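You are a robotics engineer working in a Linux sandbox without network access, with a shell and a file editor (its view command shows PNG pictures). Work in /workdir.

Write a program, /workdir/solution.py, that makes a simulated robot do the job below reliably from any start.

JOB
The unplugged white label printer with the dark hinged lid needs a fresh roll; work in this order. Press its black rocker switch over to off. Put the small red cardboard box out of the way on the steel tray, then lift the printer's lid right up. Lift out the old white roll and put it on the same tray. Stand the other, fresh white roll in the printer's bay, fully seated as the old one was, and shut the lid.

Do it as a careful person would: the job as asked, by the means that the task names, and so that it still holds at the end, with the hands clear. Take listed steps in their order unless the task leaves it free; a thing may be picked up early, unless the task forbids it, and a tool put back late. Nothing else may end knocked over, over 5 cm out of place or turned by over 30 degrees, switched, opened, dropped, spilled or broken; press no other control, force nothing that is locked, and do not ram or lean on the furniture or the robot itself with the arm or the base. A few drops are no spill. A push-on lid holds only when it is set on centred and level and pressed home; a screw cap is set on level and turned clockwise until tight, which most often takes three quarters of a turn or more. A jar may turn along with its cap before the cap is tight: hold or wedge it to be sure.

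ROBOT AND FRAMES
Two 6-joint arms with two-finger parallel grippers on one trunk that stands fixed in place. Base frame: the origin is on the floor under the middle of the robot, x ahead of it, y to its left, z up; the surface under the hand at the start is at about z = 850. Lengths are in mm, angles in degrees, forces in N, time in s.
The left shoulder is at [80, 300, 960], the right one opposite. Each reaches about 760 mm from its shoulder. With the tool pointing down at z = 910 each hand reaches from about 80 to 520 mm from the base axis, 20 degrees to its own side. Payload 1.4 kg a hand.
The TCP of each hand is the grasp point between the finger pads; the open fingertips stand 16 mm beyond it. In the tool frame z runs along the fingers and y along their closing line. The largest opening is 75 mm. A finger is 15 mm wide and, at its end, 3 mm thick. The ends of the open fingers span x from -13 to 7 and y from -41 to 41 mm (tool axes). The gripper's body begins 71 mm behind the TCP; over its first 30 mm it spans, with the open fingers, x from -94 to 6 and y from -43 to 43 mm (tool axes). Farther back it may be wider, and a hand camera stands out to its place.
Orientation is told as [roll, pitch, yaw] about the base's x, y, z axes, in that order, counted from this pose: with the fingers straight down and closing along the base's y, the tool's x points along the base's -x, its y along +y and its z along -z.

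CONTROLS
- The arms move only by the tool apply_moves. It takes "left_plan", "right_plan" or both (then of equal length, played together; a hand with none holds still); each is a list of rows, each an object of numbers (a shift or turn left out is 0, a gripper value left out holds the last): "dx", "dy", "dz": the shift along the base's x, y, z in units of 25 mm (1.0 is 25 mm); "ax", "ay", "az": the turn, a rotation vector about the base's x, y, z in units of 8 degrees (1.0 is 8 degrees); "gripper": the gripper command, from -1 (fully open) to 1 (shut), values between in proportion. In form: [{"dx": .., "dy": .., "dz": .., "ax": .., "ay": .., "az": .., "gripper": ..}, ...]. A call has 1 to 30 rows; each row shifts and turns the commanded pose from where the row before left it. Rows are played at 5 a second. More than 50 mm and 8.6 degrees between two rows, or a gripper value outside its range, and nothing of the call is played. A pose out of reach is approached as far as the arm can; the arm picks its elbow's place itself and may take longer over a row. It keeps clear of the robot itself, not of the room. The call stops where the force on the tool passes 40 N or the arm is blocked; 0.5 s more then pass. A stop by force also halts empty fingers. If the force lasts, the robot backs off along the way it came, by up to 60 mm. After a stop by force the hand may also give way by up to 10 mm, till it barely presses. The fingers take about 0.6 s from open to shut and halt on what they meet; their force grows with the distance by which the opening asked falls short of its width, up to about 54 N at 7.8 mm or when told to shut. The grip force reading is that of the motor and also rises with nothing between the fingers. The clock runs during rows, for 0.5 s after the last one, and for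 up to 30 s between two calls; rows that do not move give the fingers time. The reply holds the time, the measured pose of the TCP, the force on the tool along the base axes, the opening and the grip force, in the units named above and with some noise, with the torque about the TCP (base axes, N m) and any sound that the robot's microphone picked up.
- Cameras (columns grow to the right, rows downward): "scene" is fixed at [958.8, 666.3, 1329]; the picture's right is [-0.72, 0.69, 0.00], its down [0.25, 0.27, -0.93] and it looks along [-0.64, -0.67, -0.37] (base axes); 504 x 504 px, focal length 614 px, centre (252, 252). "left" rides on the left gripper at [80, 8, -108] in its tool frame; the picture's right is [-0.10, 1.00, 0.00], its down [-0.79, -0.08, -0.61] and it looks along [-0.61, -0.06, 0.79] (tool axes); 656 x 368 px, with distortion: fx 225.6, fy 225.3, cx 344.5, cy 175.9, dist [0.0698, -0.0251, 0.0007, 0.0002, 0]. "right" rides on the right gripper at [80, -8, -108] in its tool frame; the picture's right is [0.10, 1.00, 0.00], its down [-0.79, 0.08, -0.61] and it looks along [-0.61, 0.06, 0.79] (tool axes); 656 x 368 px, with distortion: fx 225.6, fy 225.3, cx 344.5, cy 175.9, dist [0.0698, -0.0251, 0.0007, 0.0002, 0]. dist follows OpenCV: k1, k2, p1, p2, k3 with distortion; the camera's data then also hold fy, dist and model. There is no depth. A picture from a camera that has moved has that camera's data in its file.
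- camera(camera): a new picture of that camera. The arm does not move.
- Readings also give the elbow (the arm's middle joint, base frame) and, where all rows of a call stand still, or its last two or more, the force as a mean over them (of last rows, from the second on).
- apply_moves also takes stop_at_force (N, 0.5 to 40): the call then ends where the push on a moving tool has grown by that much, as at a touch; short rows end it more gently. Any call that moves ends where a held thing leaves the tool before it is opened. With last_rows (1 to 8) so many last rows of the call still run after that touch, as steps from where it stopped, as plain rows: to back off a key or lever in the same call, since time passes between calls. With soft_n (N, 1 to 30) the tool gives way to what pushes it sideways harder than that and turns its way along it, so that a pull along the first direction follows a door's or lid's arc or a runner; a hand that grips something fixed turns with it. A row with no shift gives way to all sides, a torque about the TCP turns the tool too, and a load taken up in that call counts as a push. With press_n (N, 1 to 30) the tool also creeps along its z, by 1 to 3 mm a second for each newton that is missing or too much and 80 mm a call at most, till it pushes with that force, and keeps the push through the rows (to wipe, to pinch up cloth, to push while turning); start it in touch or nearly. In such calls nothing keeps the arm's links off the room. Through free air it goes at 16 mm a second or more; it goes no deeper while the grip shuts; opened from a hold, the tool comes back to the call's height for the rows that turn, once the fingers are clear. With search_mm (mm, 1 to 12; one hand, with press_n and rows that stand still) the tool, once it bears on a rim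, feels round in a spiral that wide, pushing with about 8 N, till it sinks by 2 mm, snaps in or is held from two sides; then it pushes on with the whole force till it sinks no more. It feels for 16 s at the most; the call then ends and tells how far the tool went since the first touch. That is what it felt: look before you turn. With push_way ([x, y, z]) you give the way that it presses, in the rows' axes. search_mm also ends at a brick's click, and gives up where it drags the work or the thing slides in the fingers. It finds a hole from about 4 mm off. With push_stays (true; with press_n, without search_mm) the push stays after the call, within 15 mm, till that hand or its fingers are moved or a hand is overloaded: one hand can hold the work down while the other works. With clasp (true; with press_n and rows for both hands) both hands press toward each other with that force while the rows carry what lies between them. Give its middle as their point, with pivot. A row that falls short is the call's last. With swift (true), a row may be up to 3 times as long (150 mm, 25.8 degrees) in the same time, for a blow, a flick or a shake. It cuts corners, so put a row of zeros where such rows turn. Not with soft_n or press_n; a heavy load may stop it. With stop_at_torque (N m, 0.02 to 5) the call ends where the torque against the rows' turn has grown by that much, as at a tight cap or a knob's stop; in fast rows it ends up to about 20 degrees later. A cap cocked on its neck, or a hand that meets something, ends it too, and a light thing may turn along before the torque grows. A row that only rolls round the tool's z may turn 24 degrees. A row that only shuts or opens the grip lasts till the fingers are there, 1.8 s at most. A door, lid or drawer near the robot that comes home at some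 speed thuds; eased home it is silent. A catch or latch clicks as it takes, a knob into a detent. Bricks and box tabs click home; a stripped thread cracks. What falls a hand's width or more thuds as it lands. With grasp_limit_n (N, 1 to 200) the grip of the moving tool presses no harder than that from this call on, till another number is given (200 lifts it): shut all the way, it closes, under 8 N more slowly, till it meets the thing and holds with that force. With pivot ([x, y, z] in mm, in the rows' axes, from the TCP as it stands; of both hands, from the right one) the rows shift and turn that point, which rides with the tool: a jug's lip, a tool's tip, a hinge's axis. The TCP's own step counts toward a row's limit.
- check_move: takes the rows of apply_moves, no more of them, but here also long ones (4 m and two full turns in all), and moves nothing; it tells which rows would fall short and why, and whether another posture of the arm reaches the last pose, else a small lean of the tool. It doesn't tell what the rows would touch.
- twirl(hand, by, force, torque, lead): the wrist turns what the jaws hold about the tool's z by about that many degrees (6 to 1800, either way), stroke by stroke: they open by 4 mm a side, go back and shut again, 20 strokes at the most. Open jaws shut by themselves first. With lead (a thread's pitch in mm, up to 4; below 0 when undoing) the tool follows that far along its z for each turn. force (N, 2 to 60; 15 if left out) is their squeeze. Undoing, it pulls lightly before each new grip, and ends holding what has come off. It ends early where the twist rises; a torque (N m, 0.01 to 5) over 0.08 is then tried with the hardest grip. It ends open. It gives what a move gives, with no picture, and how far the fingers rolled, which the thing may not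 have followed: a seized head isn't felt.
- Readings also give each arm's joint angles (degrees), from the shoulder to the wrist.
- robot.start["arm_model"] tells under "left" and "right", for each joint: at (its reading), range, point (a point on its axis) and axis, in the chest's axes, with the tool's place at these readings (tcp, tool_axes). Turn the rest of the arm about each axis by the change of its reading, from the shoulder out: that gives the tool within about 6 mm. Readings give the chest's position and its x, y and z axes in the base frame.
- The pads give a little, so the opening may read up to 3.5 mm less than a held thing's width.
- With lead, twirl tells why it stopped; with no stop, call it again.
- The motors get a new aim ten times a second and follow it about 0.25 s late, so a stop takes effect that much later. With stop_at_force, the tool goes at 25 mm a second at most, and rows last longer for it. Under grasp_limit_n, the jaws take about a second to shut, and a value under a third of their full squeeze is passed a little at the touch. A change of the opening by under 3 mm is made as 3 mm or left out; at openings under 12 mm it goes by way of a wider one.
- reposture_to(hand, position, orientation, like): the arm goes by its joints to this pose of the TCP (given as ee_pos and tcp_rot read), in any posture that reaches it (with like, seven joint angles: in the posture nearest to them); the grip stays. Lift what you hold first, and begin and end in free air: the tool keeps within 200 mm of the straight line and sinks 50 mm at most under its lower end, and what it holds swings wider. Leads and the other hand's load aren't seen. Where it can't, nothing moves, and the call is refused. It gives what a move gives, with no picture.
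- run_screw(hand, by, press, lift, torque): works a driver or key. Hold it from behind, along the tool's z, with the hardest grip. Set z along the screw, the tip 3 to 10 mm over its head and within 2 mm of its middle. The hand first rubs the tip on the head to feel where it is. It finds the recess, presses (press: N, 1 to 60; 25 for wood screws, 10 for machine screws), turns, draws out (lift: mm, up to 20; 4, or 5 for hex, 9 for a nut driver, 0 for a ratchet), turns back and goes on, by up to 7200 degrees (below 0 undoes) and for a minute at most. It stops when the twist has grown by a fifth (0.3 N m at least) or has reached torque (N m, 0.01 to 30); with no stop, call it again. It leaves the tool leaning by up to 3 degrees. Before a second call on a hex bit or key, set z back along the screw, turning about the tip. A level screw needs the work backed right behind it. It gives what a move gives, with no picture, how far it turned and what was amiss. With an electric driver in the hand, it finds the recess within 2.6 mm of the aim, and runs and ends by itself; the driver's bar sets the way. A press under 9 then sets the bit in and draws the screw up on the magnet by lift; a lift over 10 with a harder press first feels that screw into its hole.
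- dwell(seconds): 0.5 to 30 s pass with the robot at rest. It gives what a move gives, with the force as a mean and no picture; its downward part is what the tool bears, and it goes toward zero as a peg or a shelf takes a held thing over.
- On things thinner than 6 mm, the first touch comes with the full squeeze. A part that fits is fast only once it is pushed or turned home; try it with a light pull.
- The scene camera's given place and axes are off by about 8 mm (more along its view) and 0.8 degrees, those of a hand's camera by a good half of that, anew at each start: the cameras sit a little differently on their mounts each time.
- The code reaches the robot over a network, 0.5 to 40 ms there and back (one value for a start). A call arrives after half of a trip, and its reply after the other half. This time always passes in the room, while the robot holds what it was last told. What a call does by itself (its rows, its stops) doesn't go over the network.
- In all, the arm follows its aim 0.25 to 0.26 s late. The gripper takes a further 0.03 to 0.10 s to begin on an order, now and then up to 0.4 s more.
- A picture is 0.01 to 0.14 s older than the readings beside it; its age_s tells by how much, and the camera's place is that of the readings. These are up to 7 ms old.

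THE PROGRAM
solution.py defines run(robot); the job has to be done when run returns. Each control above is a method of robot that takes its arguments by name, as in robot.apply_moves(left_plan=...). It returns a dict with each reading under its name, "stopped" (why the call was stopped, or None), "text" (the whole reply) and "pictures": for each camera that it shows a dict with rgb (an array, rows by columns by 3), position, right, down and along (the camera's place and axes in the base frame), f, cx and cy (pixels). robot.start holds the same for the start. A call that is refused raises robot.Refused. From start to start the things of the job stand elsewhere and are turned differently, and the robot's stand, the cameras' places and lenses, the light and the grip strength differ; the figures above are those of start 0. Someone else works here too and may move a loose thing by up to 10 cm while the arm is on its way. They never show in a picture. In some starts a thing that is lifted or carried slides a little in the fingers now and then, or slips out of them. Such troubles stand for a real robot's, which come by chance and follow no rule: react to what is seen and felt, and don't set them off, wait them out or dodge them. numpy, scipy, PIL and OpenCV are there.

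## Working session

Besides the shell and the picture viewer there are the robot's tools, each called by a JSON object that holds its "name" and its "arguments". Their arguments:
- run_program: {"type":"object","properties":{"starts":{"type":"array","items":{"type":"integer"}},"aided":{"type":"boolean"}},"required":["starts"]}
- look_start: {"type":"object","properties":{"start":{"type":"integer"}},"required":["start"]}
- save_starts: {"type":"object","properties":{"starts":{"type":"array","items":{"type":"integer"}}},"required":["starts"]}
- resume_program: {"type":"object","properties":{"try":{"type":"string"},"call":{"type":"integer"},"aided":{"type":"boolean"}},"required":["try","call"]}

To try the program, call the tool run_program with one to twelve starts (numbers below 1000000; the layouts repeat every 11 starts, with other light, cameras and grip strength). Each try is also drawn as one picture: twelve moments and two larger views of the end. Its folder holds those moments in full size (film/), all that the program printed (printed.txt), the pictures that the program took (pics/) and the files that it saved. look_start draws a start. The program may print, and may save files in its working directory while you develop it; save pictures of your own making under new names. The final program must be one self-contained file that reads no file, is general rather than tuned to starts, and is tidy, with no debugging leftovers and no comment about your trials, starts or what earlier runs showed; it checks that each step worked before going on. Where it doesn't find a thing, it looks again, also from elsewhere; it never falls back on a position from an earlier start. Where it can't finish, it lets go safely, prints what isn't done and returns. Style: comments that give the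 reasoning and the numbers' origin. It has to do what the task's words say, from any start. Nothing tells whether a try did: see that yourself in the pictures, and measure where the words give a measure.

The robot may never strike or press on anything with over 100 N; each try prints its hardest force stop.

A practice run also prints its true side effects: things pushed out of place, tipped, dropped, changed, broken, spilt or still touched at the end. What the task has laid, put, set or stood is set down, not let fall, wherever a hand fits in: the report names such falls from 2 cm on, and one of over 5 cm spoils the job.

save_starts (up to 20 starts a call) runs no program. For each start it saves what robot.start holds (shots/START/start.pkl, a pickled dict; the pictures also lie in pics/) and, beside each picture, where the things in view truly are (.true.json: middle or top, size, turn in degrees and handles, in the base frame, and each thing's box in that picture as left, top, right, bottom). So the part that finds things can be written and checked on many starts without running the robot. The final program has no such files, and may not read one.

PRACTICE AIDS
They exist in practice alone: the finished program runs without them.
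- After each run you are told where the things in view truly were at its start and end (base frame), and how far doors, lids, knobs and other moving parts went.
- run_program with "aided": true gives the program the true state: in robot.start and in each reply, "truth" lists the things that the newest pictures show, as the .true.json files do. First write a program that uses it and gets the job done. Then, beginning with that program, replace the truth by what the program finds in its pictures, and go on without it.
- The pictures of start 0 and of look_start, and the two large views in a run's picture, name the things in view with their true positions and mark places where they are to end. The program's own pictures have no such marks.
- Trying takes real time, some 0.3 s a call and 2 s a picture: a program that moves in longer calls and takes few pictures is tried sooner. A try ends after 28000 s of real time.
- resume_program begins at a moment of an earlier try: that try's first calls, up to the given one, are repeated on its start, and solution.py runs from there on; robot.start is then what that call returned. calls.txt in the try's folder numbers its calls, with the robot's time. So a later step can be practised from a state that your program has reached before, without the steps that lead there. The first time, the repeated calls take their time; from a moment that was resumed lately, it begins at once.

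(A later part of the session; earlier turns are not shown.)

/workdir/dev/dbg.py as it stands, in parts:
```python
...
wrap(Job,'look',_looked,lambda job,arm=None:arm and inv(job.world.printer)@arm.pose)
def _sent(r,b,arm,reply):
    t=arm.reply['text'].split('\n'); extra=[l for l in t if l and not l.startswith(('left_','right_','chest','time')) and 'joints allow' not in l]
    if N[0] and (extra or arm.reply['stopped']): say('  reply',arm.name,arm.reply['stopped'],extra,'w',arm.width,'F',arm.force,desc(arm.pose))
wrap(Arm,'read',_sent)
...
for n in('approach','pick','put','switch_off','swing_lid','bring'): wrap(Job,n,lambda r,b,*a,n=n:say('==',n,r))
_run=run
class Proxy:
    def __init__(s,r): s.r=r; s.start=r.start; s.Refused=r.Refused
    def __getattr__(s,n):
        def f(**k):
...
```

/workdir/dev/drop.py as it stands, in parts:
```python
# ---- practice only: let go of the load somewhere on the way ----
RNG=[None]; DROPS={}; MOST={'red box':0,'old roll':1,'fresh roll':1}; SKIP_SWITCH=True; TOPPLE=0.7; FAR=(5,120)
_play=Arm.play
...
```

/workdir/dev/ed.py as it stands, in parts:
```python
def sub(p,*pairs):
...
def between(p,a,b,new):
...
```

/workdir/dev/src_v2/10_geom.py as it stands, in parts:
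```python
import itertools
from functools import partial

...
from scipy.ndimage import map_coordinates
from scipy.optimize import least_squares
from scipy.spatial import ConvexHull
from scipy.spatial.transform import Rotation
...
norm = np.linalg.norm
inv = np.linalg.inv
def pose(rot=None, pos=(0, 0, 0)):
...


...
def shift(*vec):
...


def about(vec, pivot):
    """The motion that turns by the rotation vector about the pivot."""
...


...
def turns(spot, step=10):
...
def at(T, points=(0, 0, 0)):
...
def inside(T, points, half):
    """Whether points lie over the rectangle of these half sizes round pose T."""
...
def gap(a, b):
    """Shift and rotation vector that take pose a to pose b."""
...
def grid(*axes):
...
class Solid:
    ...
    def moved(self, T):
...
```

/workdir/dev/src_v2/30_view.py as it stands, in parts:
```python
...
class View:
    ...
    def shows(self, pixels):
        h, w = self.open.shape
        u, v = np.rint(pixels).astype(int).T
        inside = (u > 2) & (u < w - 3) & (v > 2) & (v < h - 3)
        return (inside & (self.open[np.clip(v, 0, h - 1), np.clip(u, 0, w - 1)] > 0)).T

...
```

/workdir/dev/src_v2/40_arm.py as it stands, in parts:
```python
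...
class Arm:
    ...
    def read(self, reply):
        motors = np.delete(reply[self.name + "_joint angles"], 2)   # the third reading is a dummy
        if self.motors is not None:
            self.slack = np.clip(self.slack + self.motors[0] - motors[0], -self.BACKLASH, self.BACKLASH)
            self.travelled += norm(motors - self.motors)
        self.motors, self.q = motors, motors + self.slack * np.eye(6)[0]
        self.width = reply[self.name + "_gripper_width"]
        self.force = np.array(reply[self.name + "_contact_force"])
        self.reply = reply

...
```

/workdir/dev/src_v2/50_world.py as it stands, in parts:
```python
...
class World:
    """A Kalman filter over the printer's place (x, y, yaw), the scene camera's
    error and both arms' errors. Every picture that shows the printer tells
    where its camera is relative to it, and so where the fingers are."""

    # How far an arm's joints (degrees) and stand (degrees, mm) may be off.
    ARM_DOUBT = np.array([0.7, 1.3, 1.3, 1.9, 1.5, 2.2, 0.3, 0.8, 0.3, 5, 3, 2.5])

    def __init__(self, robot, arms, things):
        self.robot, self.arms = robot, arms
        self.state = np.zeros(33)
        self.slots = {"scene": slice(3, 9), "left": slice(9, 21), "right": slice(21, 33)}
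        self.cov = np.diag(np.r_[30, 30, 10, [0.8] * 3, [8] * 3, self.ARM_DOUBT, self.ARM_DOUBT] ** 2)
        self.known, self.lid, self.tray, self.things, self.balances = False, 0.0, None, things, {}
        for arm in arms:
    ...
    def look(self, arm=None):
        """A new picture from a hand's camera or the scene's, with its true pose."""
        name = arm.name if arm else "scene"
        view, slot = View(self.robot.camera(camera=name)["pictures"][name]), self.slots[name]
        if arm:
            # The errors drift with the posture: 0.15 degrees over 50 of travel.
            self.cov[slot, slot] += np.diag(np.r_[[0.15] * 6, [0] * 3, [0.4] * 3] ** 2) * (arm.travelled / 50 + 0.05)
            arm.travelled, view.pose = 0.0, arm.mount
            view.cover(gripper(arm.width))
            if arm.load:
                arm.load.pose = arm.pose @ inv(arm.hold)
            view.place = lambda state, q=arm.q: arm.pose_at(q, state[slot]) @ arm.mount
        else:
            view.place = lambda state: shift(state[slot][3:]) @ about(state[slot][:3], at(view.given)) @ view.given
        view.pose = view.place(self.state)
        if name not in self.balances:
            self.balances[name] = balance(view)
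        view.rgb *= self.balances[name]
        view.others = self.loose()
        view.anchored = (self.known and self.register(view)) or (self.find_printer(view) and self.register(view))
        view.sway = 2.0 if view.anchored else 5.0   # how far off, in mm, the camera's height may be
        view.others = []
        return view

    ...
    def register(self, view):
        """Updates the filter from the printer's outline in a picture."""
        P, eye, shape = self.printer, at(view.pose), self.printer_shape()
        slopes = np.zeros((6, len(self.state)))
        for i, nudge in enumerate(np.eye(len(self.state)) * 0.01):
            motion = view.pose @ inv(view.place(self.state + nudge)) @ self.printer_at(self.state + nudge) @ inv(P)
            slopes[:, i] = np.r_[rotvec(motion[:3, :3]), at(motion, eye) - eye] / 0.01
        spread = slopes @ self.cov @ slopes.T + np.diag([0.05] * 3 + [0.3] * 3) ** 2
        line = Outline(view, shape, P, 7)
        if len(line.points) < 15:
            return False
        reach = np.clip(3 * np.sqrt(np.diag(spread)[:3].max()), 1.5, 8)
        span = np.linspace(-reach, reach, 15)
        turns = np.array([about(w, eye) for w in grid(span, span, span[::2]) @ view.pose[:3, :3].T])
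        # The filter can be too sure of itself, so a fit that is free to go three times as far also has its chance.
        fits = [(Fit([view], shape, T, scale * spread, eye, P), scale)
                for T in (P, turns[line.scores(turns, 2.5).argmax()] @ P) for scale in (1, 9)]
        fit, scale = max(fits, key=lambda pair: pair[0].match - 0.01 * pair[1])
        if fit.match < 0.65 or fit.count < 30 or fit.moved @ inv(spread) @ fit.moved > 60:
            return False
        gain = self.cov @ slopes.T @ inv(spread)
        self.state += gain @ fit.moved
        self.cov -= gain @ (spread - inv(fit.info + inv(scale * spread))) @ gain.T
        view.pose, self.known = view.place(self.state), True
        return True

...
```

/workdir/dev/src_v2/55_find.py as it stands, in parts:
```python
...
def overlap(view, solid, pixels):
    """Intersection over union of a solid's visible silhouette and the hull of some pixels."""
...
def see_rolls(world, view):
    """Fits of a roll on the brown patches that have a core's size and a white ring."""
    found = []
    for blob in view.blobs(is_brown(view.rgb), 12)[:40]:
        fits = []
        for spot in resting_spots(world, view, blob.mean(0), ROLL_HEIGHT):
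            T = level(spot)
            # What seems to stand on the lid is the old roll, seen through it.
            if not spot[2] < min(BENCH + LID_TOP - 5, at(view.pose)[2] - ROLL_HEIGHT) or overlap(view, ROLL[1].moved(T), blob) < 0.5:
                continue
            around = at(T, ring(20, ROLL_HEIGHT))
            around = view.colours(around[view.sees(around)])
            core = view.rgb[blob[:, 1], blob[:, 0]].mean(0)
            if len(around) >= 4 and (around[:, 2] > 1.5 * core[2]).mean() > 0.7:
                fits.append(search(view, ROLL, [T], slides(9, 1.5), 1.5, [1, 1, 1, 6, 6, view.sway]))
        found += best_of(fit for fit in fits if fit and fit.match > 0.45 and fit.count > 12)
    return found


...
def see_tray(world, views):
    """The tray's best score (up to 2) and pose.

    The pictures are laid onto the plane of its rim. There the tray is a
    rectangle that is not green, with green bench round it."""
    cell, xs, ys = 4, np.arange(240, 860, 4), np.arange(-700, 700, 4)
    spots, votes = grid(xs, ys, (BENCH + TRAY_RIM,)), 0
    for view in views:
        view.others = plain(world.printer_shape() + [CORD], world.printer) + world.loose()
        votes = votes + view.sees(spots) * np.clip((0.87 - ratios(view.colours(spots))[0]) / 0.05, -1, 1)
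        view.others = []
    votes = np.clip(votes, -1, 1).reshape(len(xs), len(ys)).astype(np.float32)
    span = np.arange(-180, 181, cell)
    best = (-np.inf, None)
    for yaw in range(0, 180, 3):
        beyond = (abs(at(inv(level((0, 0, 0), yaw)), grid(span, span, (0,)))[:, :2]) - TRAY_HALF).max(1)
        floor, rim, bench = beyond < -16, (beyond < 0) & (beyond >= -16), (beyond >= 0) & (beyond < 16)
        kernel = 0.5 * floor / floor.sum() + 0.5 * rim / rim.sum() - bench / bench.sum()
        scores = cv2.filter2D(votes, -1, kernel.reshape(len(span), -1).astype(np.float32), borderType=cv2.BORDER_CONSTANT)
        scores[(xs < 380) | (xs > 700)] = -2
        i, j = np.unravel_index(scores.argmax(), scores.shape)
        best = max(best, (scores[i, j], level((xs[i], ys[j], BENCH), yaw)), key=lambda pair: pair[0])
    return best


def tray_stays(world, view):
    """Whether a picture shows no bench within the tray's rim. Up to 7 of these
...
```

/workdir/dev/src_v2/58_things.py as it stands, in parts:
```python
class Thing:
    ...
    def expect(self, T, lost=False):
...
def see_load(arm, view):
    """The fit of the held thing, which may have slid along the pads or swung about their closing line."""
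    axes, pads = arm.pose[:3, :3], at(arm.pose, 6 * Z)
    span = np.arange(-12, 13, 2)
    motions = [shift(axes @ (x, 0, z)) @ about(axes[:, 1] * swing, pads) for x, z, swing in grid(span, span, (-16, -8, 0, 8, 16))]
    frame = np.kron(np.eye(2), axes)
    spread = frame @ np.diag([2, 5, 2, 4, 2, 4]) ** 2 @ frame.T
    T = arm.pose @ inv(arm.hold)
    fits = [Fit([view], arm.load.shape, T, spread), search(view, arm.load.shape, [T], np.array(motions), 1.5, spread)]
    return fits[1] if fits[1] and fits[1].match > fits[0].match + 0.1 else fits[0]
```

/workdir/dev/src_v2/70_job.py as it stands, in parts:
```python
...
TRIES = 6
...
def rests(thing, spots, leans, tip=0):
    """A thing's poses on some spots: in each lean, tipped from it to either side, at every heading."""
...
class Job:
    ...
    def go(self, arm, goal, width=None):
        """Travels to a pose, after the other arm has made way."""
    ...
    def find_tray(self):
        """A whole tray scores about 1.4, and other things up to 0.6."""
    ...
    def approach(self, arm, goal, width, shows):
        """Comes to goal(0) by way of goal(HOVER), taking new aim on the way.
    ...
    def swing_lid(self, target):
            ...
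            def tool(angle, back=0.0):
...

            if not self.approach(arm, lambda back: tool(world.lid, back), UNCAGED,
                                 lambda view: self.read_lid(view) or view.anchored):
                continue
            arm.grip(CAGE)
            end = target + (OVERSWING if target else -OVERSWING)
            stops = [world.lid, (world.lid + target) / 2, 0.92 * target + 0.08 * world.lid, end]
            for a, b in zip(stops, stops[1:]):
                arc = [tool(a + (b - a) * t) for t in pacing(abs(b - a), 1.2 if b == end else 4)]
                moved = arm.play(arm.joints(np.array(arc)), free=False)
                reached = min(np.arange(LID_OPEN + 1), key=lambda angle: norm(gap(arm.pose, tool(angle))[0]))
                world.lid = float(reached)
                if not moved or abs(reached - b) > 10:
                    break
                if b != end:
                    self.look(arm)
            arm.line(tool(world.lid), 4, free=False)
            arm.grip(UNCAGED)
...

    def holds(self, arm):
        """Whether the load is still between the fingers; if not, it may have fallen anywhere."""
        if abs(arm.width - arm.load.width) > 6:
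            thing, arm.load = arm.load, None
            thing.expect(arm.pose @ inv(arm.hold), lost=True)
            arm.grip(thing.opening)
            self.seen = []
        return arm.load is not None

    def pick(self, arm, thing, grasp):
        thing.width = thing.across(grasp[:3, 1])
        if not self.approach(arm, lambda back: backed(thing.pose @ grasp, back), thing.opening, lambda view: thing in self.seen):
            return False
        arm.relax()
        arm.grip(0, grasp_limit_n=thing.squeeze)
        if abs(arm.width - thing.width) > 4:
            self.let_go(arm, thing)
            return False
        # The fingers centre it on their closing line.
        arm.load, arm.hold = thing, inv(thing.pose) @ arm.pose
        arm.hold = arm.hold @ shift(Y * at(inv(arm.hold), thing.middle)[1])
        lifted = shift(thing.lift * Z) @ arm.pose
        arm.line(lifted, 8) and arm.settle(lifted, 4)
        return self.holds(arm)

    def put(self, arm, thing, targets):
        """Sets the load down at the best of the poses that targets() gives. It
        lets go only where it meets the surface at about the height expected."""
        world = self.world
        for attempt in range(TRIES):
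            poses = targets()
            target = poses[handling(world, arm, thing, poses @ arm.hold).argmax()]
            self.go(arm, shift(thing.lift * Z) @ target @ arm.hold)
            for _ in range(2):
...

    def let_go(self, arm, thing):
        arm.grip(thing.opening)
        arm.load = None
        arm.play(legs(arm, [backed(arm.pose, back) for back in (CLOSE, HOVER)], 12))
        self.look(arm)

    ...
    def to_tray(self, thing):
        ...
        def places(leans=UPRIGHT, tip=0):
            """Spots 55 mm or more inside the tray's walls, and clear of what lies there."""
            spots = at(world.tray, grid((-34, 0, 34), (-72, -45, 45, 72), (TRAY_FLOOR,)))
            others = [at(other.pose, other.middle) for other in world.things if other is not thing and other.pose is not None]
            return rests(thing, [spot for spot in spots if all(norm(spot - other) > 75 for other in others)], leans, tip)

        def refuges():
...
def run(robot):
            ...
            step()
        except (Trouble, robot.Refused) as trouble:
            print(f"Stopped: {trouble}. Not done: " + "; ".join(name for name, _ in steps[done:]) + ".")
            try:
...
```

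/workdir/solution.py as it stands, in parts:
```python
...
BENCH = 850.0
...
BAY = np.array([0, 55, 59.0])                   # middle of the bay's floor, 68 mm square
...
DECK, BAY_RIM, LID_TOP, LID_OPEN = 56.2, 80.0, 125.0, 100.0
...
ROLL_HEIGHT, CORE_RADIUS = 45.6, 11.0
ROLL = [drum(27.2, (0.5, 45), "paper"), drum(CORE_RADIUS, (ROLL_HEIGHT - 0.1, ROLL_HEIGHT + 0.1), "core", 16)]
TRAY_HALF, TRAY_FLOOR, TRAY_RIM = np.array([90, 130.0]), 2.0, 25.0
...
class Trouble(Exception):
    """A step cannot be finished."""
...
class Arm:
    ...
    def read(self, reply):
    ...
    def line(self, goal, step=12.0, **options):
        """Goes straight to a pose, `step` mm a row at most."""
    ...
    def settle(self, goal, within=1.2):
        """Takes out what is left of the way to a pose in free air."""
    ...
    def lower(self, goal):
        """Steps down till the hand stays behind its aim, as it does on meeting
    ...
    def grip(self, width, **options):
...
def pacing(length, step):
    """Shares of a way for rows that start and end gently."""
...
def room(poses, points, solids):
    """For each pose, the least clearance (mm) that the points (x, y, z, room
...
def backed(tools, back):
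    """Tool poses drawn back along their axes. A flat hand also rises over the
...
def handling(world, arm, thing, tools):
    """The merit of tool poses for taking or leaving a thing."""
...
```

```bash
cd /workdir/dev; for d in 1100 1322 1544 1877; do echo $d; grep -B3 -A3 "thud" ../runs/019_start$d/trace.txt | cut -c1-170; done; grep -c thud ../runs/01[45]*/trace.txt | tr '\n' ' '; tail -22 ../runs/019_start1100/calls.txt | cut -c1-200
```

```text
1100
[158] grip left 14.0 15.6 [ 1.4 -0.2  2. ]
[160] look 39 left swing_lid A [0.4 0.1 0.7] P [517.  -42.3  -0.3] fresh roll [523.3  13.9 909.5]
[162] look 40 left swing_lid A [ 1.1  0.  -0.6] P [517.1 -42.2  -0.3]
[163]   reply left None ['heard: thud'] w 12.9 F [-1.3  1.3  2.5] [498.3 -48.3 949.2] h20 t82 r93
[165] grip left 28.0 27.9 [-0.  -0.   0.7]
[167] look 41 left swing_lid A [ 0.   0.5 -0.4] P [517.1 -42.2  -0.3]
[167]   lid 1.0 0.92
1322
[146] grip right 14.0 14.5 [-0.5  0.5 -1.1]
[148] look 34 right swing_lid A [-0.3 -0.7 -1.1] P [ 527.5 -142.4   -0.2] fresh roll [531.9 -87.1 909.9]
[150] look 35 right swing_lid A [0.5 0.7 0.5] P [ 527.4 -142.4   -0.2]
[151]   reply right None ['heard: thud'] w 14.5 F [1.  0.  2.6] [ 510.2 -145.6  947.4] h26 t83 r94
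[153] grip right 28.0 28.4 [0.3 0.  1.1]
[155] look 36 right swing_lid A [-0.2  0.2  0.7] P [ 527.5 -142.4   -0.2]
[155]   lid 0.0 0.93
1544
[142] grip right 14.0 15.5 [0.5 1.  3.6]
[144] look 34 right swing_lid A [-0.4  0.  -1.5] P [ 522.3 -139.4   -0.1] fresh roll [526.1 -81.8 910.5]
[146] look 35 right swing_lid A [0.5 0.3 1. ] P [ 522.3 -139.4   -0.1]
[147]   reply right None ['heard: thud'] w 15.6 F [-0.3  0.2  2.8] [ 505.5 -143.4  948.2] h26 t83 r94
[149] grip right 28.0 27.5 [-0.7 -0.1 -0.4]
[151] look 36 right swing_lid A [-0.3  0.3 -0.4] P [ 522.3 -139.4   -0.1]
[151]   lid 0.0 0.94
1877
[142] grip left 14.0 13.9 [ 0.5 -0.3 -0.7]
[144] look 32 left swing_lid A [ 0.4  0.1 -0.1] P [471.7 -34.5   0.4] fresh roll [473.1  22.5 910.5]
[146] look 33 left swing_lid A [-0.1 -0.6 -0.2] P [471.7 -34.5   0.4]
[147]   reply left None ['heard: thud'] w 14.1 F [-0.4 -0.7  3.1] [452.5 -40.1 949.3] h16 t82 r93
[149] grip left 28.0 27.9 [ 0.3 -0.7  0.3]
[151] look 34 left swing_lid A [-0.1  0.2 -0.6] P [471.7 -34.5   0.4]
[151]   lid 1.0 0.88
../runs/014_start1234/trace.txt:1 ../runs/014_start15/trace.txt:1 ../runs/014_start19/trace.txt:0 ../runs/014_start21/trace.txt:1 ../runs/014_start5678/trace.txt:1 ../runs/014_start90210/trace.txt:1 ../runs/015_start100/trace.txt:0 ../runs/015_start22/trace.txt:1 ../runs/015_start23/trace.txt:0 ../runs/015_start25/trace.txt:1 ../runs/015_start27/trace.txt:1 ../runs/015_start28/trace.txt:0 ../runs/015_start29/trace.txt:0 ../runs/015_start31/trace.txt:1 ../runs/015_start41/trace.txt:1 ../runs/015_start59/trace.txt:0 ../runs/015_start67/trace.txt:1 ../runs/015_start777/trace.txt:1 149 290.7 s apply_moves
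150 295.5 s apply_moves
151 295.5 s camera
152 299.0 s apply_moves
153 299.0 s camera
154 301.4 s apply_moves
155 301.4 s camera
156 302.7 s apply_moves
157 305.0 s apply_moves
158 306.1 s apply_moves
159 310.9 s apply_moves
160 310.9 s camera
161 315.9 s apply_moves
162 315.9 s camera
163 320.8 s apply_moves
164 322.9 s apply_moves
165 323.8 s apply_moves
166 326.1 s apply_moves
167 326.1 s camera
168 334.4 s apply_moves
169 335.1 s apply_moves
170 338.1 s apply_moves
```

```bash
cd /workdir/dev; python - <<'E'
from ed import *
sub('10_geom.py','import itertools\n','''"""Changes the roll of a label printer: switch off, box onto the tray, lid up,
old roll onto the tray, fresh roll into the bay, lid down.

The arms' readings are degrees off and the cameras give no depth, so the printer
serves as the yardstick. Its outline is fitted to every picture, which tells
where that camera, and with it the hand, truly is (World). The loose things are
found by colour and fitted in the same way. Each grasp is chosen for reach and
room, aimed anew from close by, and checked by feel and by a picture.
"""
import itertools
''','from scipy.optimize import least_squares\n','')
sub('30_view.py','''        inside = (u > 2) & (u < w - 3) & (v > 2) & (v < h - 3)
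        return (inside & (''','''        framed = (u > 2) & (u < w - 3) & (v > 2) & (v < h - 3)
        return (framed & (''')
sub('50_world.py','''        turns = np.array([about(w, eye) for w in grid(span, span, span[::2]) @ view.pose[:3, :3].T])
''','''        pans = np.array([about(w, eye) for w in grid(span, span, span[::2]) @ view.pose[:3, :3].T])
''','for T in (P, turns[line.scores(turns, 2.5).argmax()] @ P)','for T in (P, pans[line.scores(pans, 2.5).argmax()] @ P)',
'''        # The filter can be too sure of itself, so a fit that is free to go three times as far also has its chance.
''','''        # The filter can be too sure of itself: a fit that may go three times as far wins if it is clearly better.
''',
'''            self.cov[slot, slot] += np.diag(np.r_[[0.15] * 6, [0] * 3, [0.4] * 3] ** 2) * (arm.travelled / 50 + 0.05)
''','''            drift = np.diag(np.r_[[0.15] * 6, [0] * 3, [0.4] * 3] ** 2)
            self.cov[slot, slot] += drift * (arm.travelled / 50 + 0.05)
''',
'''    # How far an arm's joints (degrees) and stand (degrees, mm) may be off.
''','''    # How far an arm's joints (degrees) and stand (degrees, mm) may be off. Together
    # they make the stated 2 to 6 degrees at the hand; the scene camera's 0.8 degrees and 8 mm are stated too.
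''')
between('70_job.py','    def holds(self, arm):','    def pick(','''    def holds(self, arm):
        """Whether the load is still between the fingers; if not, it may have fallen anywhere."""
        if arm.load and abs(arm.width - arm.load.width) > 6:
            thing, arm.load = arm.load, None
            thing.expect(arm.pose @ inv(arm.hold), lost=True)
            arm.grip(thing.opening)
            self.seen = []
        return arm.load is not None

''')
between('70_job.py','    def put(self, arm, thing, targets):','    def let_go(','''    def hang(self, arm, thing, targets, wary):
        """Brings the load over the best of the poses that targets() gives, and
        returns that pose or None. If `wary`, it makes sure that the tray has not been moved."""
        world, poses = self.world, targets()
        target = poses[handling(world, arm, thing, poses @ arm.hold).argmax()]
        self.go(arm, shift(thing.lift * Z) @ target @ arm.hold)
        for _ in range(2):
            if not self.holds(arm):
                return None
            view = self.look(arm)
            fit = see_load(arm, view)
            if fit.match > 0.55 and fit.count > 15:
                arm.hold = inv(fit.pose) @ arm.pose
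            if wary and inside(world.tray, at(target), TRAY_HALF) and not tray_stays(world, view):
                self.find_tray()
                return None
            # The picture has corrected the printer's place, and the targets with it.
            poses = targets()
            misses = [norm(d) + norm(w) / 5 for d, w in (gap(target, T) for T in poses)]
            if min(misses) > 20:
                return None
            target = poses[np.argmin(misses)]
            over = shift(thing.lift * Z) @ target @ arm.hold
            steady = norm(gap(arm.pose, over)[0]) < 8   # after a larger correction it looks again
            if arm.settle(over, 1.5) < 4 and steady:
                break
        return target if norm(gap(arm.pose, over)[0]) < 8 else None

    def put(self, arm, thing, targets):
        """Sets the load down. It lets go only where it meets the surface at about the height expected."""
        for attempt in range(TRIES):
            target = self.hang(arm, thing, targets, wary=attempt == 0)
            above = None if target is None else arm.lower(target @ arm.hold)
            if not self.holds(arm):
                return False
            if above is None:
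                continue
            # A roll that is caught on the bay's rim stays up to 21 mm high; elsewhere there is more room.
            if above < (8 if norm(at(target) - at(self.world.printer, BAY)) < 30 else 17):
                thing.expect(target)
                thing.lost = thing.askew   # it will tip or roll
                self.let_go(arm, thing)
                return True
            arm.line(shift(thing.lift * Z) @ target @ arm.hold, 8)
        raise Trouble(f"the {thing.name} finds no rest")

''')
sub('70_job.py','''                arc = [tool(a + (b - a) * t) for t in pacing(abs(b - a), 1.2 if b == end else 4)]
''','''                # It is eased home over the last few degrees.
                arc = [tool(a + (b - a) * t) for t in pacing(abs(b - a), 0.6 if b == end else 4)]
''',
'''        if not self.approach(arm, lambda back: backed(thing.pose @ grasp, back), thing.opening, lambda view: thing in self.seen):
''','''        if not self.approach(arm, lambda back: backed(thing.pose @ grasp, back), thing.opening,
                             lambda view: thing in self.seen):
''',
'''        if abs(arm.width - thing.width) > 4:
''','''        if abs(arm.width - thing.width) > 4:   # the pads give by up to 3.5 mm
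''',
'''            others = [at(other.pose, other.middle) for other in world.things if other is not thing and other.pose is not None]
            return rests(thing, [spot for spot in spots if all(norm(spot - other) > 75 for other in others)], leans, tip)
''','''            for other in world.things:
                if other is not thing and other.pose is not None:
                    spots = spots[norm(spots - at(other.pose, other.middle), axis=1) > 75]
            return rests(thing, spots, leans, tip)
''')
sub('55_find.py','''            if not spot[2] < min(BENCH + LID_TOP - 5, at(view.pose)[2] - ROLL_HEIGHT) or overlap(view, ROLL[1].moved(T), blob) < 0.5:
''','''            highest = min(BENCH + LID_TOP - 5, at(view.pose)[2] - ROLL_HEIGHT)
            if spot[2] >= highest or overlap(view, ROLL[1].moved(T), blob) < 0.5:
''',
'''        scores = cv2.filter2D(votes, -1, kernel.reshape(len(span), -1).astype(np.float32), borderType=cv2.BORDER_CONSTANT)
        scores[(xs < 380) | (xs > 700)] = -2
''','''        kernel = kernel.reshape(len(span), -1).astype(np.float32)
        scores = cv2.filter2D(votes, -1, kernel, borderType=cv2.BORDER_CONSTANT)
        scores[(xs < 380) | (xs > 700)] = -2   # off the bench, or out of reach
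''')
sub('58_things.py','''    motions = [shift(axes @ (x, 0, z)) @ about(axes[:, 1] * swing, pads) for x, z, swing in grid(span, span, (-16, -8, 0, 8, 16))]
''','''    motions = np.array([shift(axes @ (x, 0, z)) @ about(axes[:, 1] * swing, pads)
                        for x, z, swing in grid(span, span, (-16, -8, 0, 8, 16))])
''','[T], np.array(motions), 1.5, spread)','[T], motions, 1.5, spread)')
E
cat > mk.sh <<'E'
#!/bin/bash
cd /workdir/dev; python - "$@" <<'P'
import glob,sys
open('../solution.py','w').write('\n\n\n'.join(open(f).read().strip('\n') for f in sorted(glob.glob('src/*.py'))+sys.argv[1:])+'\n')
P
E
./mk.sh; awk 'length>120{print FILENAME":"FNR": "length}' src/*.py; python -m pyflakes ../solution.py 2>&1 | head; python - <<'E'
import ast,re
s=open('/workdir/solution.py').read(); t=ast.parse(s)
names=[n.name for n in ast.walk(t) if isinstance(n,(ast.FunctionDef,ast.ClassDef))]+[x.id for n in t.body if isinstance(n,ast.Assign) for g in n.targets for x in ast.walk(g) if isinstance(x,ast.Name)]+[n.attr for n in ast.walk(t) if isinstance(n,ast.Attribute) and isinstance(n.ctx,ast.Store)]
print([n for n in set(names) if len(re.findall(r'\b'+n+r'\b',s))<2])
E
```

```text
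python3.13: No module named pyflakes
['force']
```

```bash
cd /workdir/dev; python - <<'E'
from ed import *
sub('40_arm.py','''        self.force = np.array(reply[self.name + "_contact_force"])
''','')
sub('/workdir/dev/dbg.py','def _sent(r,b,arm,reply):\n','def _sent(r,b,arm,reply):\n    arm.force=np.array(reply[arm.name+"_contact_force"])\n')
sub('70_job.py','''        except (Trouble, robot.Refused) as trouble:
            print(f"Stopped''','''        except Exception as trouble:   # whatever has stopped it, a load is set down
            print(f"Stopped''')
sub('/workdir/dev/dbg.py',"_run=run\n","_run=run\nimport traceback\nwrap(Job,'give_up',None,lambda job:traceback.print_exc(file=TXT))\n")
E
sed -i "s/MOST={'red box':0,'old roll':1,'fresh roll':1}/MOST={'red box':1,'old roll':1,'fresh roll':1}/; s/FAR=(5,120)/FAR=(5,70)/; s/TOPPLE=0.7/TOPPLE=0.5/" drop.py; ./mk.sh dbg.py drop.py
```

```text
(no output)
```

{"name": "run_program", "arguments": {"starts": [1,4,5,8,10,9], "aided": true}}

```text
start 1: the program ran to its end; ended at 501 s after 227 calls; force stops 0; side effects: none; picture: runs/020_start1/film.png
truly, at the start (base frame, mm): label printer power switch middle [512.0, -177.0, 888.0], turned to 7.0 degrees (shut -7.0, open 7.0); spare parts box middle [469.0, -27.0, 984.0], turned 59.0 degrees; steel tray middle [476.0, 253.0, 862.0], turned -15.0 degrees; label printer lid middle [470.0, -37.0, 959.0], turned to -0.0 degrees (shut 0.0, open 100.0); label roll middle [582.0, -305.0, 873.0], turned -97.0 degrees; label roll bay top [470.0, -35.0, 909.0], turned 0.0 degrees; label printer print key middle [478.0, -183.0, 882.0], slid to -0.0 (shut 0.0, open 3.0); label printer middle [470.0, -90.0, 890.0], turned 0.0 degrees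; green-capped vial middle [656.0, -294.0, 869.0], turned -105.0 degrees; green-capped vial middle [656.0, -322.0, 869.0], turned -81.0 degrees; green-capped vial middle [656.0, -350.0, 869.0], turned -94.0 degrees; red vial rack middle [670.0, -350.0, 858.0], turned -90.0 degrees; label drawer middle [624.0, -290.0, 721.0], slid to 0.0 (shut 0.0, open 458.0); crimp-top vial middle [656.0, -178.0, 869.0], turned -90.0 degrees; yellow-capped vial middle [684.0, -294.0, 869.0], turned -92.0 degrees; yellow-capped vial middle [684.0, -322.0, 869.0], turned -100.0 degrees
truly, at the end (base frame, mm): label printer power switch middle [512.0, -177.0, 888.0], turned to 7.0 degrees (shut -7.0, open 7.0); spare parts box middle [458.0, 191.0, 861.0], turned 51.0 degrees; steel tray middle [476.0, 253.0, 862.0], turned -15.0 degrees; label printer lid middle [470.0, -37.0, 959.0], turned to -0.0 degrees (shut 0.0, open 100.0); label roll middle [479.0, 298.0, 875.0], turned 2.0 degrees; label roll middle [475.0, -34.0, 932.0], turned -57.0 degrees; label roll bay top [470.0, -35.0, 909.0], turned 0.0 degrees; label printer print key middle [478.0, -183.0, 882.0], slid to -0.0 (shut 0.0, open 3.0); label printer middle [470.0, -90.0, 890.0], turned 0.0 degrees; label printer cord middle [494.0, 58.0, 890.0]; green-capped vial middle [656.0, -294.0, 869.0], turned -105.0 degrees; green-capped vial middle [656.0, -322.0, 869.0], turned -81.0 degrees; green-capped vial middle [656.0, -350.0, 869.0], turned -94.0 degrees; green-capped vial middle [656.0, -378.0, 869.0], turned -99.0 degrees; tablet dish middle [655.0, 330.0, 857.0], turned -90.0 degrees; label printer plug middle [570.0, 60.0, 872.0], turned -89.0 degrees
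truly, parts that move: label printer power switch turns from -7 (shut) to 7 (open) degrees: 7 at the start, 7 to 7 on the way, 7 at the end; label printer lid turns from 0 (shut) to 100 (open) degrees: -0 at the start, -0 to 100 on the way, -0 at the end; label printer print key slides from 0 (shut) to 3 (open) mm: -0 at the start, -0 to -0 on the way, -0 at the end; label drawer slides from 0 (shut) to 458 (open) mm: 0 at the start, 0 to 0 on the way, 0 at the end; vial drawer slides from 0 (shut) to 458 (open) mm: 0 at the start, 0 to 0 on the way, 0 at the end; filter drawer slides from 0 (shut) to 458 (open) mm: 0 at the start, 0 to 0 on the way, 0 at the end; analytical balance tare button slides from 0 (shut) to 2 (open) mm: -0 at the start, -0 to -0 on the way, -0 at the end
Done: the printer is off and shut, with the fresh roll in it.

start 4: the program ran to its end; ended at 631 s after 260 calls; force stops 0; side effects: none; picture: runs/020_start4/film.png
truly, at the start (base frame, mm): label printer power switch middle [562.0, -227.0, 888.0], turned to 7.0 degrees (shut -7.0, open 7.0); spare parts box middle [543.0, -100.0, 984.0], turned -106.0 degrees; steel tray middle [520.0, 180.0, 862.0], turned 0.0 degrees; label printer lid middle [520.0, -87.0, 959.0], turned to -0.0 degrees (shut 0.0, open 100.0); label roll middle [577.0, -334.0, 873.0], turned 75.0 degrees; label roll bay top [520.0, -85.0, 909.0], turned 0.0 degrees; label printer print key middle [528.0, -233.0, 882.0], slid to -0.0 (shut 0.0, open 3.0); label printer middle [520.0, -140.0, 890.0], turned 0.0 degrees; tablet middle [698.0, 292.0, 857.0], turned 53.0 degrees; tablet middle [698.0, 266.0, 857.0], turned -46.0 degrees; tablet dish middle [705.0, 280.0, 857.0],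 turned -90.0 degrees; green-capped vial middle [706.0, -344.0, 869.0], turned -105.0 degrees; tablet middle [712.0, 279.0, 857.0], turned 36.0 degrees; crimp-top vial middle [706.0, -228.0, 869.0], turned -90.0 degrees; label drawer middle [674.0, -340.0, 721.0], slid to 0.0 (shut 0.0, open 458.0); crimp-top vial middle [706.0, -200.0, 869.0], turned -90.0 degrees
truly, at the end (base frame, mm): label printer power switch middle [562.0, -227.0, 888.0], turned to 7.0 degrees (shut -7.0, open 7.0); spare parts box middle [488.0, 112.0, 861.0], turned -140.0 degrees; steel tray middle [520.0, 180.0, 862.0], turned 0.0 degrees; label printer lid middle [520.0, -87.0, 959.0], turned to -0.0 degrees (shut 0.0, open 100.0); label roll middle [485.0, 226.0, 875.0], turned 180.0 degrees; label roll middle [523.0, -84.0, 932.0], turned 110.0 degrees; label roll bay top [520.0, -85.0, 909.0], turned 0.0 degrees; label printer print key middle [528.0, -233.0, 882.0], slid to -0.0 (shut 0.0, open 3.0); label printer middle [520.0, -140.0, 890.0], turned 0.0 degrees; label printer cord middle [544.0, 9.0, 889.0]; green-capped vial middle [706.0, -344.0, 869.0], turned -105.0 degrees; tablet middle [698.0, 292.0, 857.0], turned 53.0 degrees; tablet middle [698.0, 266.0, 857.0], turned -46.0 degrees; green-capped vial middle [706.0, -372.0, 869.0], turned -81.0 degrees; crimp-top vial middle [706.0, -228.0, 869.0], turned -90.0 degrees; tablet dish middle [705.0, 280.0, 857.0], turned -90.0 degrees
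truly, parts that move: label printer power switch turns from -7 (shut) to 7 (open) degrees: 7 at the start, 7 to 7 on the way, 7 at the end; label printer lid turns from 0 (shut) to 100 (open) degrees: -0 at the start, -0 to 100 on the way, -0 at the end; label printer print key slides from 0 (shut) to 3 (open) mm: -0 at the start, -0 to -0 on the way, -0 at the end; label drawer slides from 0 (shut) to 458 (open) mm: 0 at the start, 0 to 0 on the way, 0 at the end; vial drawer slides from 0 (shut) to 458 (open) mm: 0 at the start, 0 to 0 on the way, 0 at the end; analytical balance tare button slides from 0 (shut) to 2 (open) mm: -0 at the start, -0 to -0 on the way, -0 at the end
Done: the printer is off and shut, with the fresh roll in it.

start 5: the program ran to its end; ended at 428 s after 205 calls; force stops 0; side effects: none; picture: runs/020_start5/film.png
truly, at the start (base frame, mm): label printer power switch middle [562.0, -227.0, 888.0], turned to 7.0 degrees (shut -7.0, open 7.0); spare parts box middle [520.0, -73.0, 984.0], turned 33.0 degrees; steel tray middle [502.0, 179.0, 862.0], turned 95.0 degrees; label printer lid middle [520.0, -87.0, 959.0], turned to -0.0 degrees (shut 0.0, open 100.0); label roll middle [567.0, -328.0, 873.0], turned -156.0 degrees; label roll bay top [520.0, -85.0, 909.0], turned 0.0 degrees; label printer print key middle [528.0, -233.0, 882.0], slid to -0.0 (shut 0.0, open 3.0); label printer middle [520.0, -140.0, 890.0], turned 0.0 degrees; green-capped vial middle [706.0, -344.0, 869.0], turned -105.0 degrees; green-capped vial middle [706.0, -372.0, 869.0], turned -81.0 degrees; crimp-top vial middle [706.0, -228.0, 869.0], turned -90.0 degrees; label drawer middle [674.0, -340.0, 721.0], slid to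 0.0 (shut 0.0, open 458.0); crimp-top vial middle [706.0, -200.0, 869.0], turned -90.0 degrees; crimp-top vial middle [706.0, -172.0, 869.0], turned -90.0 degrees; red vial rack middle [720.0, -400.0, 858.0], turned -90.0 degrees; yellow-capped vial middle [734.0, -344.0, 869.0], turned -92.0 degrees
truly, at the end (base frame, mm): label printer power switch middle [562.0, -227.0, 888.0], turned to 7.0 degrees (shut -7.0, open 7.0); spare parts box middle [446.0, 140.0, 861.0], turned 50.0 degrees; steel tray middle [502.0, 179.0, 862.0], turned 95.0 degrees; label printer lid middle [520.0, -87.0, 959.0], turned to -0.0 degrees (shut 0.0, open 100.0); label roll middle [557.0, 153.0, 875.0], turned -32.0 degrees; label roll middle [522.0, -85.0, 932.0], turned -104.0 degrees; label roll bay top [520.0, -85.0, 909.0], turned 0.0 degrees; label printer print key middle [528.0, -233.0, 882.0], slid to -0.0 (shut 0.0, open 3.0); label printer middle [520.0, -140.0, 890.0], turned 0.0 degrees; label printer cord middle [544.0, 8.0, 890.0]; green-capped vial middle [706.0, -344.0, 869.0], turned -105.0 degrees; tablet dish middle [705.0, 280.0, 857.0], turned -90.0 degrees; green-capped vial middle [706.0, -372.0, 869.0], turned -81.0 degrees; crimp-top vial middle [706.0, -228.0, 869.0], turned -90.0 degrees; green-capped vial middle [706.0, -400.0, 869.0], turned -94.0 degrees; crimp-top vial middle [706.0, -200.0, 869.0], turned -90.0 degrees
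truly, parts that move: label printer power switch turns from -7 (shut) to 7 (open) degrees: 7 at the start, 7 to 7 on the way, 7 at the end; label printer lid turns from 0 (shut) to 100 (open) degrees: -0 at the start, -0 to 100 on the way, -0 at the end; label printer print key slides from 0 (shut) to 3 (open) mm: -0 at the start, -0 to -0 on the way, -0 at the end; label drawer slides from 0 (shut) to 458 (open) mm: 0 at the start, 0 to 0 on the way, 0 at the end; vial drawer slides from 0 (shut) to 458 (open) mm: 0 at the start, 0 to 0 on the way, 0 at the end; filter drawer slides from 0 (shut) to 458 (open) mm: 0 at the start, 0 to 0 on the way, 0 at the end; analytical balance tare button slides from 0 (shut) to 2 (open) mm: -0 at the start, -0 to -0 on the way, -0 at the end
Done: the printer is off and shut, with the fresh roll in it.

start 8: the program ran to its end; ended at 516 s after 254 calls; force stops 0; side effects: none; picture: runs/020_start8/film.png
truly, at the start (base frame, mm): label printer power switch middle [512.0, -127.0, 888.0], turned to 7.0 degrees (shut -7.0, open 7.0); spare parts box middle [454.0, 10.0, 984.0], turned -114.0 degrees; steel tray middle [482.0, 298.0, 862.0], turned -166.0 degrees; label printer lid middle [470.0, 13.0, 959.0], turned to -0.0 degrees (shut 0.0, open 100.0); label roll middle [555.0, -195.0, 873.0], turned -86.0 degrees; label roll bay top [470.0, 15.0, 909.0], turned 0.0 degrees; label printer print key middle [478.0, -133.0, 882.0], slid to -0.0 (shut 0.0, open 3.0); green-capped vial middle [656.0, -244.0, 869.0], turned -105.0 degrees; label printer cord middle [494.0, 108.0, 890.0]; red vial rack middle [670.0, -300.0, 858.0], turned -90.0 degrees; label printer middle [470.0, -40.0,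 890.0], turned 0.0 degrees; label drawer middle [624.0, -240.0, 721.0], slid to 0.0 (shut 0.0, open 458.0); white-capped microtube middle [656.0, -478.0, 873.0], turned -103.0 degrees; crimp-top vial middle [656.0, -128.0, 869.0], turned -90.0 degrees; label printer plug middle [570.0, 110.0, 872.0], turned -89.0 degrees; white-capped microtube middle [656.0, -506.0, 873.0], turned -87.0 degrees
truly, at the end (base frame, mm): label printer power switch middle [512.0, -127.0, 888.0], turned to 7.0 degrees (shut -7.0, open 7.0); spare parts box middle [468.0, 222.0, 861.0], turned 169.0 degrees; steel tray middle [482.0, 298.0, 862.0], turned -166.0 degrees; label printer lid middle [470.0, 13.0, 959.0], turned to -0.0 degrees (shut 0.0, open 100.0); label roll middle [477.0, 345.0, 875.0], turned -104.0 degrees; label roll bay top [470.0, 15.0, 909.0], turned 0.0 degrees; label printer print key middle [478.0, -133.0, 882.0], slid to -0.0 (shut 0.0, open 3.0); label printer cord middle [494.0, 108.0, 890.0]; label printer middle [470.0, -40.0, 890.0], turned 0.0 degrees; label printer plug middle [570.0, 110.0, 872.0], turned -89.0 degrees; green-capped vial middle [656.0, -300.0, 869.0], turned -94.0 degrees; green-capped vial middle [656.0, -272.0, 869.0], turned -81.0 degrees; green-capped vial middle [656.0, -328.0, 869.0], turned -99.0 degrees; green-capped vial middle [656.0, -244.0, 869.0], turned -105.0 degrees; yellow-capped vial middle [656.0, -356.0, 869.0], turned -86.0 degrees; tablet middle [648.0, 366.0, 857.0], turned -46.0 degrees
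truly, parts that move: label printer power switch turns from -7 (shut) to 7 (open) degrees: 7 at the start, 7 to 7 on the way, 7 at the end; label printer lid turns from 0 (shut) to 100 (open) degrees: -0 at the start, -0 to 100 on the way, -0 at the end; label printer print key slides from 0 (shut) to 3 (open) mm: -0 at the start, -0 to -0 on the way, -0 at the end; label drawer slides from 0 (shut) to 458 (open) mm: 0 at the start, 0 to 0 on the way, 0 at the end; vial drawer slides from 0 (shut) to 458 (open) mm: 0 at the start, 0 to 0 on the way, 0 at the end
Done: the printer is off and shut, with the fresh roll in it.

start 10: the program ran to its end; ended at 211 s after 71 calls; force stops 0; side effects: shelf box2 was dropped, not set down; spare parts box was let fall 10 cm into its place; picture: runs/020_start10/film.png
truly, at the start (base frame, mm): label printer power switch middle [562.0, -127.0, 888.0], turned to 7.0 degrees (shut -7.0, open 7.0); spare parts box middle [530.0, 16.0, 984.0], turned 82.0 degrees; steel tray middle [482.0, 305.0, 862.0], turned 1.0 degrees; label printer lid middle [520.0, 13.0, 959.0], turned to -0.0 degrees (shut 0.0, open 100.0); label roll middle [513.0, 19.0, 932.0], turned 139.0 degrees; label roll middle [637.0, -174.0, 873.0], turned 178.0 degrees; label roll bay top [520.0, 15.0, 909.0], turned 0.0 degrees; label printer print key middle [528.0, -133.0, 882.0], slid to -0.0 (shut 0.0, open 3.0); label printer middle [520.0, -40.0, 890.0], turned 0.0 degrees; label printer cord middle [544.0, 108.0, 890.0]; green-capped vial middle [706.0, -328.0, 869.0], turned -99.0 degrees; yellow-capped vial middle [706.0, -356.0, 869.0], turned -86.0 degrees; red vial rack middle [720.0, -300.0, 858.0], turned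 -90.0 degrees; label drawer middle [674.0, -240.0, 721.0], slid to 0.0 (shut 0.0, open 458.0); crimp-top vial middle [706.0, -128.0, 869.0], turned -90.0 degrees; white-capped microtube middle [706.0, -478.0, 873.0], turned -103.0 degrees
truly, at the end (base frame, mm): label printer power switch middle [562.0, -127.0, 888.0], turned to 7.0 degrees (shut -7.0, open 7.0); spare parts box middle [505.0, 79.0, 880.0], turned 6.0 degrees; steel tray middle [482.0, 305.0, 862.0], turned 1.0 degrees; label printer lid middle [520.0, 13.0, 959.0], turned to -0.0 degrees (shut 0.0, open 100.0); label roll middle [637.0, -174.0, 873.0], turned 178.0 degrees; label roll bay top [520.0, 15.0, 909.0], turned 0.0 degrees; label printer print key middle [528.0, -133.0, 882.0], slid to -0.0 (shut 0.0, open 3.0); label printer cord middle [544.0, 109.0, 889.0]; label printer middle [520.0, -40.0, 890.0], turned 0.0 degrees; label printer plug middle [620.0, 110.0, 872.0], turned -90.0 degrees; green-capped vial middle [706.0, -300.0, 869.0], turned -94.0 degrees; green-capped vial middle [706.0, -328.0, 869.0], turned -99.0 degrees; green-capped vial middle [706.0, -272.0, 869.0], turned -81.0 degrees; yellow-capped vial middle [706.0, -356.0, 869.0], turned -86.0 degrees; green-capped vial middle [706.0, -244.0, 869.0], turned -105.0 degrees; tablet dish middle [705.0, 380.0, 857.0], turned -90.0 degrees
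truly, parts that move: label printer power switch turns from -7 (shut) to 7 (open) degrees: 7 at the start, 7 to 7 on the way, 7 at the end; label printer lid turns from 0 (shut) to 100 (open) degrees: -0 at the start, -0 to -0 on the way, -0 at the end; label printer print key slides from 0 (shut) to 3 (open) mm: -0 at the start, -0 to -0 on the way, -0 at the end; label drawer slides from 0 (shut) to 458 (open) mm: 0 at the start, 0 to 0 on the way, 0 at the end; vial drawer slides from 0 (shut) to 458 (open) mm: 0 at the start, 0 to 0 on the way, 0 at the end; analytical balance tare button slides from 0 (shut) to 2 (open) mm: -0 at the start, -0 to -0 on the way, -0 at the end
Stopped: the red box is not to be seen. Not done: put the box on the tray; lift the lid; put the old roll on the tray; stand the fresh roll in the bay; shut the lid; clear the hands.

start 9: the program ran to its end; ended at 479 s after 249 calls; force stops 0; side effects: none; picture: runs/020_start9/film.png
truly, at the start (base frame, mm): label printer power switch middle [562.0, -177.0, 888.0], turned to 7.0 degrees (shut -7.0, open 7.0); spare parts box middle [542.0, -30.0, 984.0], turned -71.0 degrees; steel tray middle [520.0, 230.0, 862.0], turned 0.0 degrees; label printer lid middle [520.0, -37.0, 959.0], turned to -0.0 degrees (shut 0.0, open 100.0); label roll middle [615.0, -343.0, 873.0], turned 175.0 degrees; label roll bay top [520.0, -35.0, 909.0], turned 0.0 degrees; label printer print key middle [528.0, -183.0, 882.0], slid to -0.0 (shut 0.0, open 3.0); label printer middle [520.0, -90.0, 890.0], turned 0.0 degrees; label printer cord middle [544.0, 59.0, 889.0]; green-capped vial middle [706.0, -294.0, 869.0], turned -105.0 degrees; tablet dish middle [705.0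, 330.0, 857.0], turned -90.0 degrees; green-capped vial middle [706.0, -322.0, 869.0], turned -81.0 degrees; green-capped vial middle [706.0, -350.0, 869.0], turned -94.0 degrees; green-capped vial middle [706.0, -378.0, 869.0], turned -99.0 degrees; label drawer middle [674.0, -290.0, 721.0], slid to 0.0 (shut 0.0, open 458.0); vial drawer middle [674.0, 270.0, 721.0], slid to 0.0 (shut 0.0, open 458.0)
truly, at the end (base frame, mm): label printer power switch middle [562.0, -177.0, 888.0], turned to 7.0 degrees (shut -7.0, open 7.0); spare parts box middle [489.0, 304.0, 861.0], turned 0.0 degrees; steel tray middle [520.0, 230.0, 862.0], turned 0.0 degrees; label printer lid middle [520.0, -37.0, 959.0], turned to -0.0 degrees (shut 0.0, open 100.0); label roll middle [479.0, 159.0, 875.0], turned -94.0 degrees; label roll middle [523.0, -36.0, 932.0], turned -151.0 degrees; label roll bay top [520.0, -35.0, 909.0], turned 0.0 degrees; label printer print key middle [528.0, -183.0, 882.0], slid to -0.0 (shut 0.0, open 3.0); label printer middle [520.0, -90.0, 890.0], turned 0.0 degrees; label printer cord middle [544.0, 59.0, 889.0]; green-capped vial middle [706.0, -294.0, 869.0], turned -105.0 degrees; green-capped vial middle [706.0, -322.0, 869.0], turned -81.0 degrees; label printer plug middle [620.0, 60.0, 872.0], turned -89.0 degrees; green-capped vial middle [706.0, -350.0, 869.0], turned -94.0 degrees; tablet dish middle [705.0, 330.0, 857.0], turned -90.0 degrees; green-capped vial middle [706.0, -378.0, 869.0], turned -99.0 degrees
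truly, parts that move: label printer power switch turns from -7 (shut) to 7 (open) degrees: 7 at the start, 7 to 7 on the way, 7 at the end; label printer lid turns from 0 (shut) to 100 (open) degrees: -0 at the start, -0 to 100 on the way, -0 at the end; label printer print key slides from 0 (shut) to 3 (open) mm: -0 at the start, -0 to -0 on the way, -0 at the end; label drawer slides from 0 (shut) to 458 (open) mm: 0 at the start, 0 to 0 on the way, 0 at the end; vial drawer slides from 0 (shut) to 458 (open) mm: 0 at the start, 0 to 0 on the way, 0 at the end; analytical balance tare button slides from 0 (shut) to 2 (open) mm: -0 at the start, -0 to -0 on the way, -0 at the end; filter drawer slides from 0 (shut) to 458 (open) mm: 0 at the start, 0 to 0 on the way, 0 at the end
Done: the printer is off and shut, with the fresh roll in it.
```

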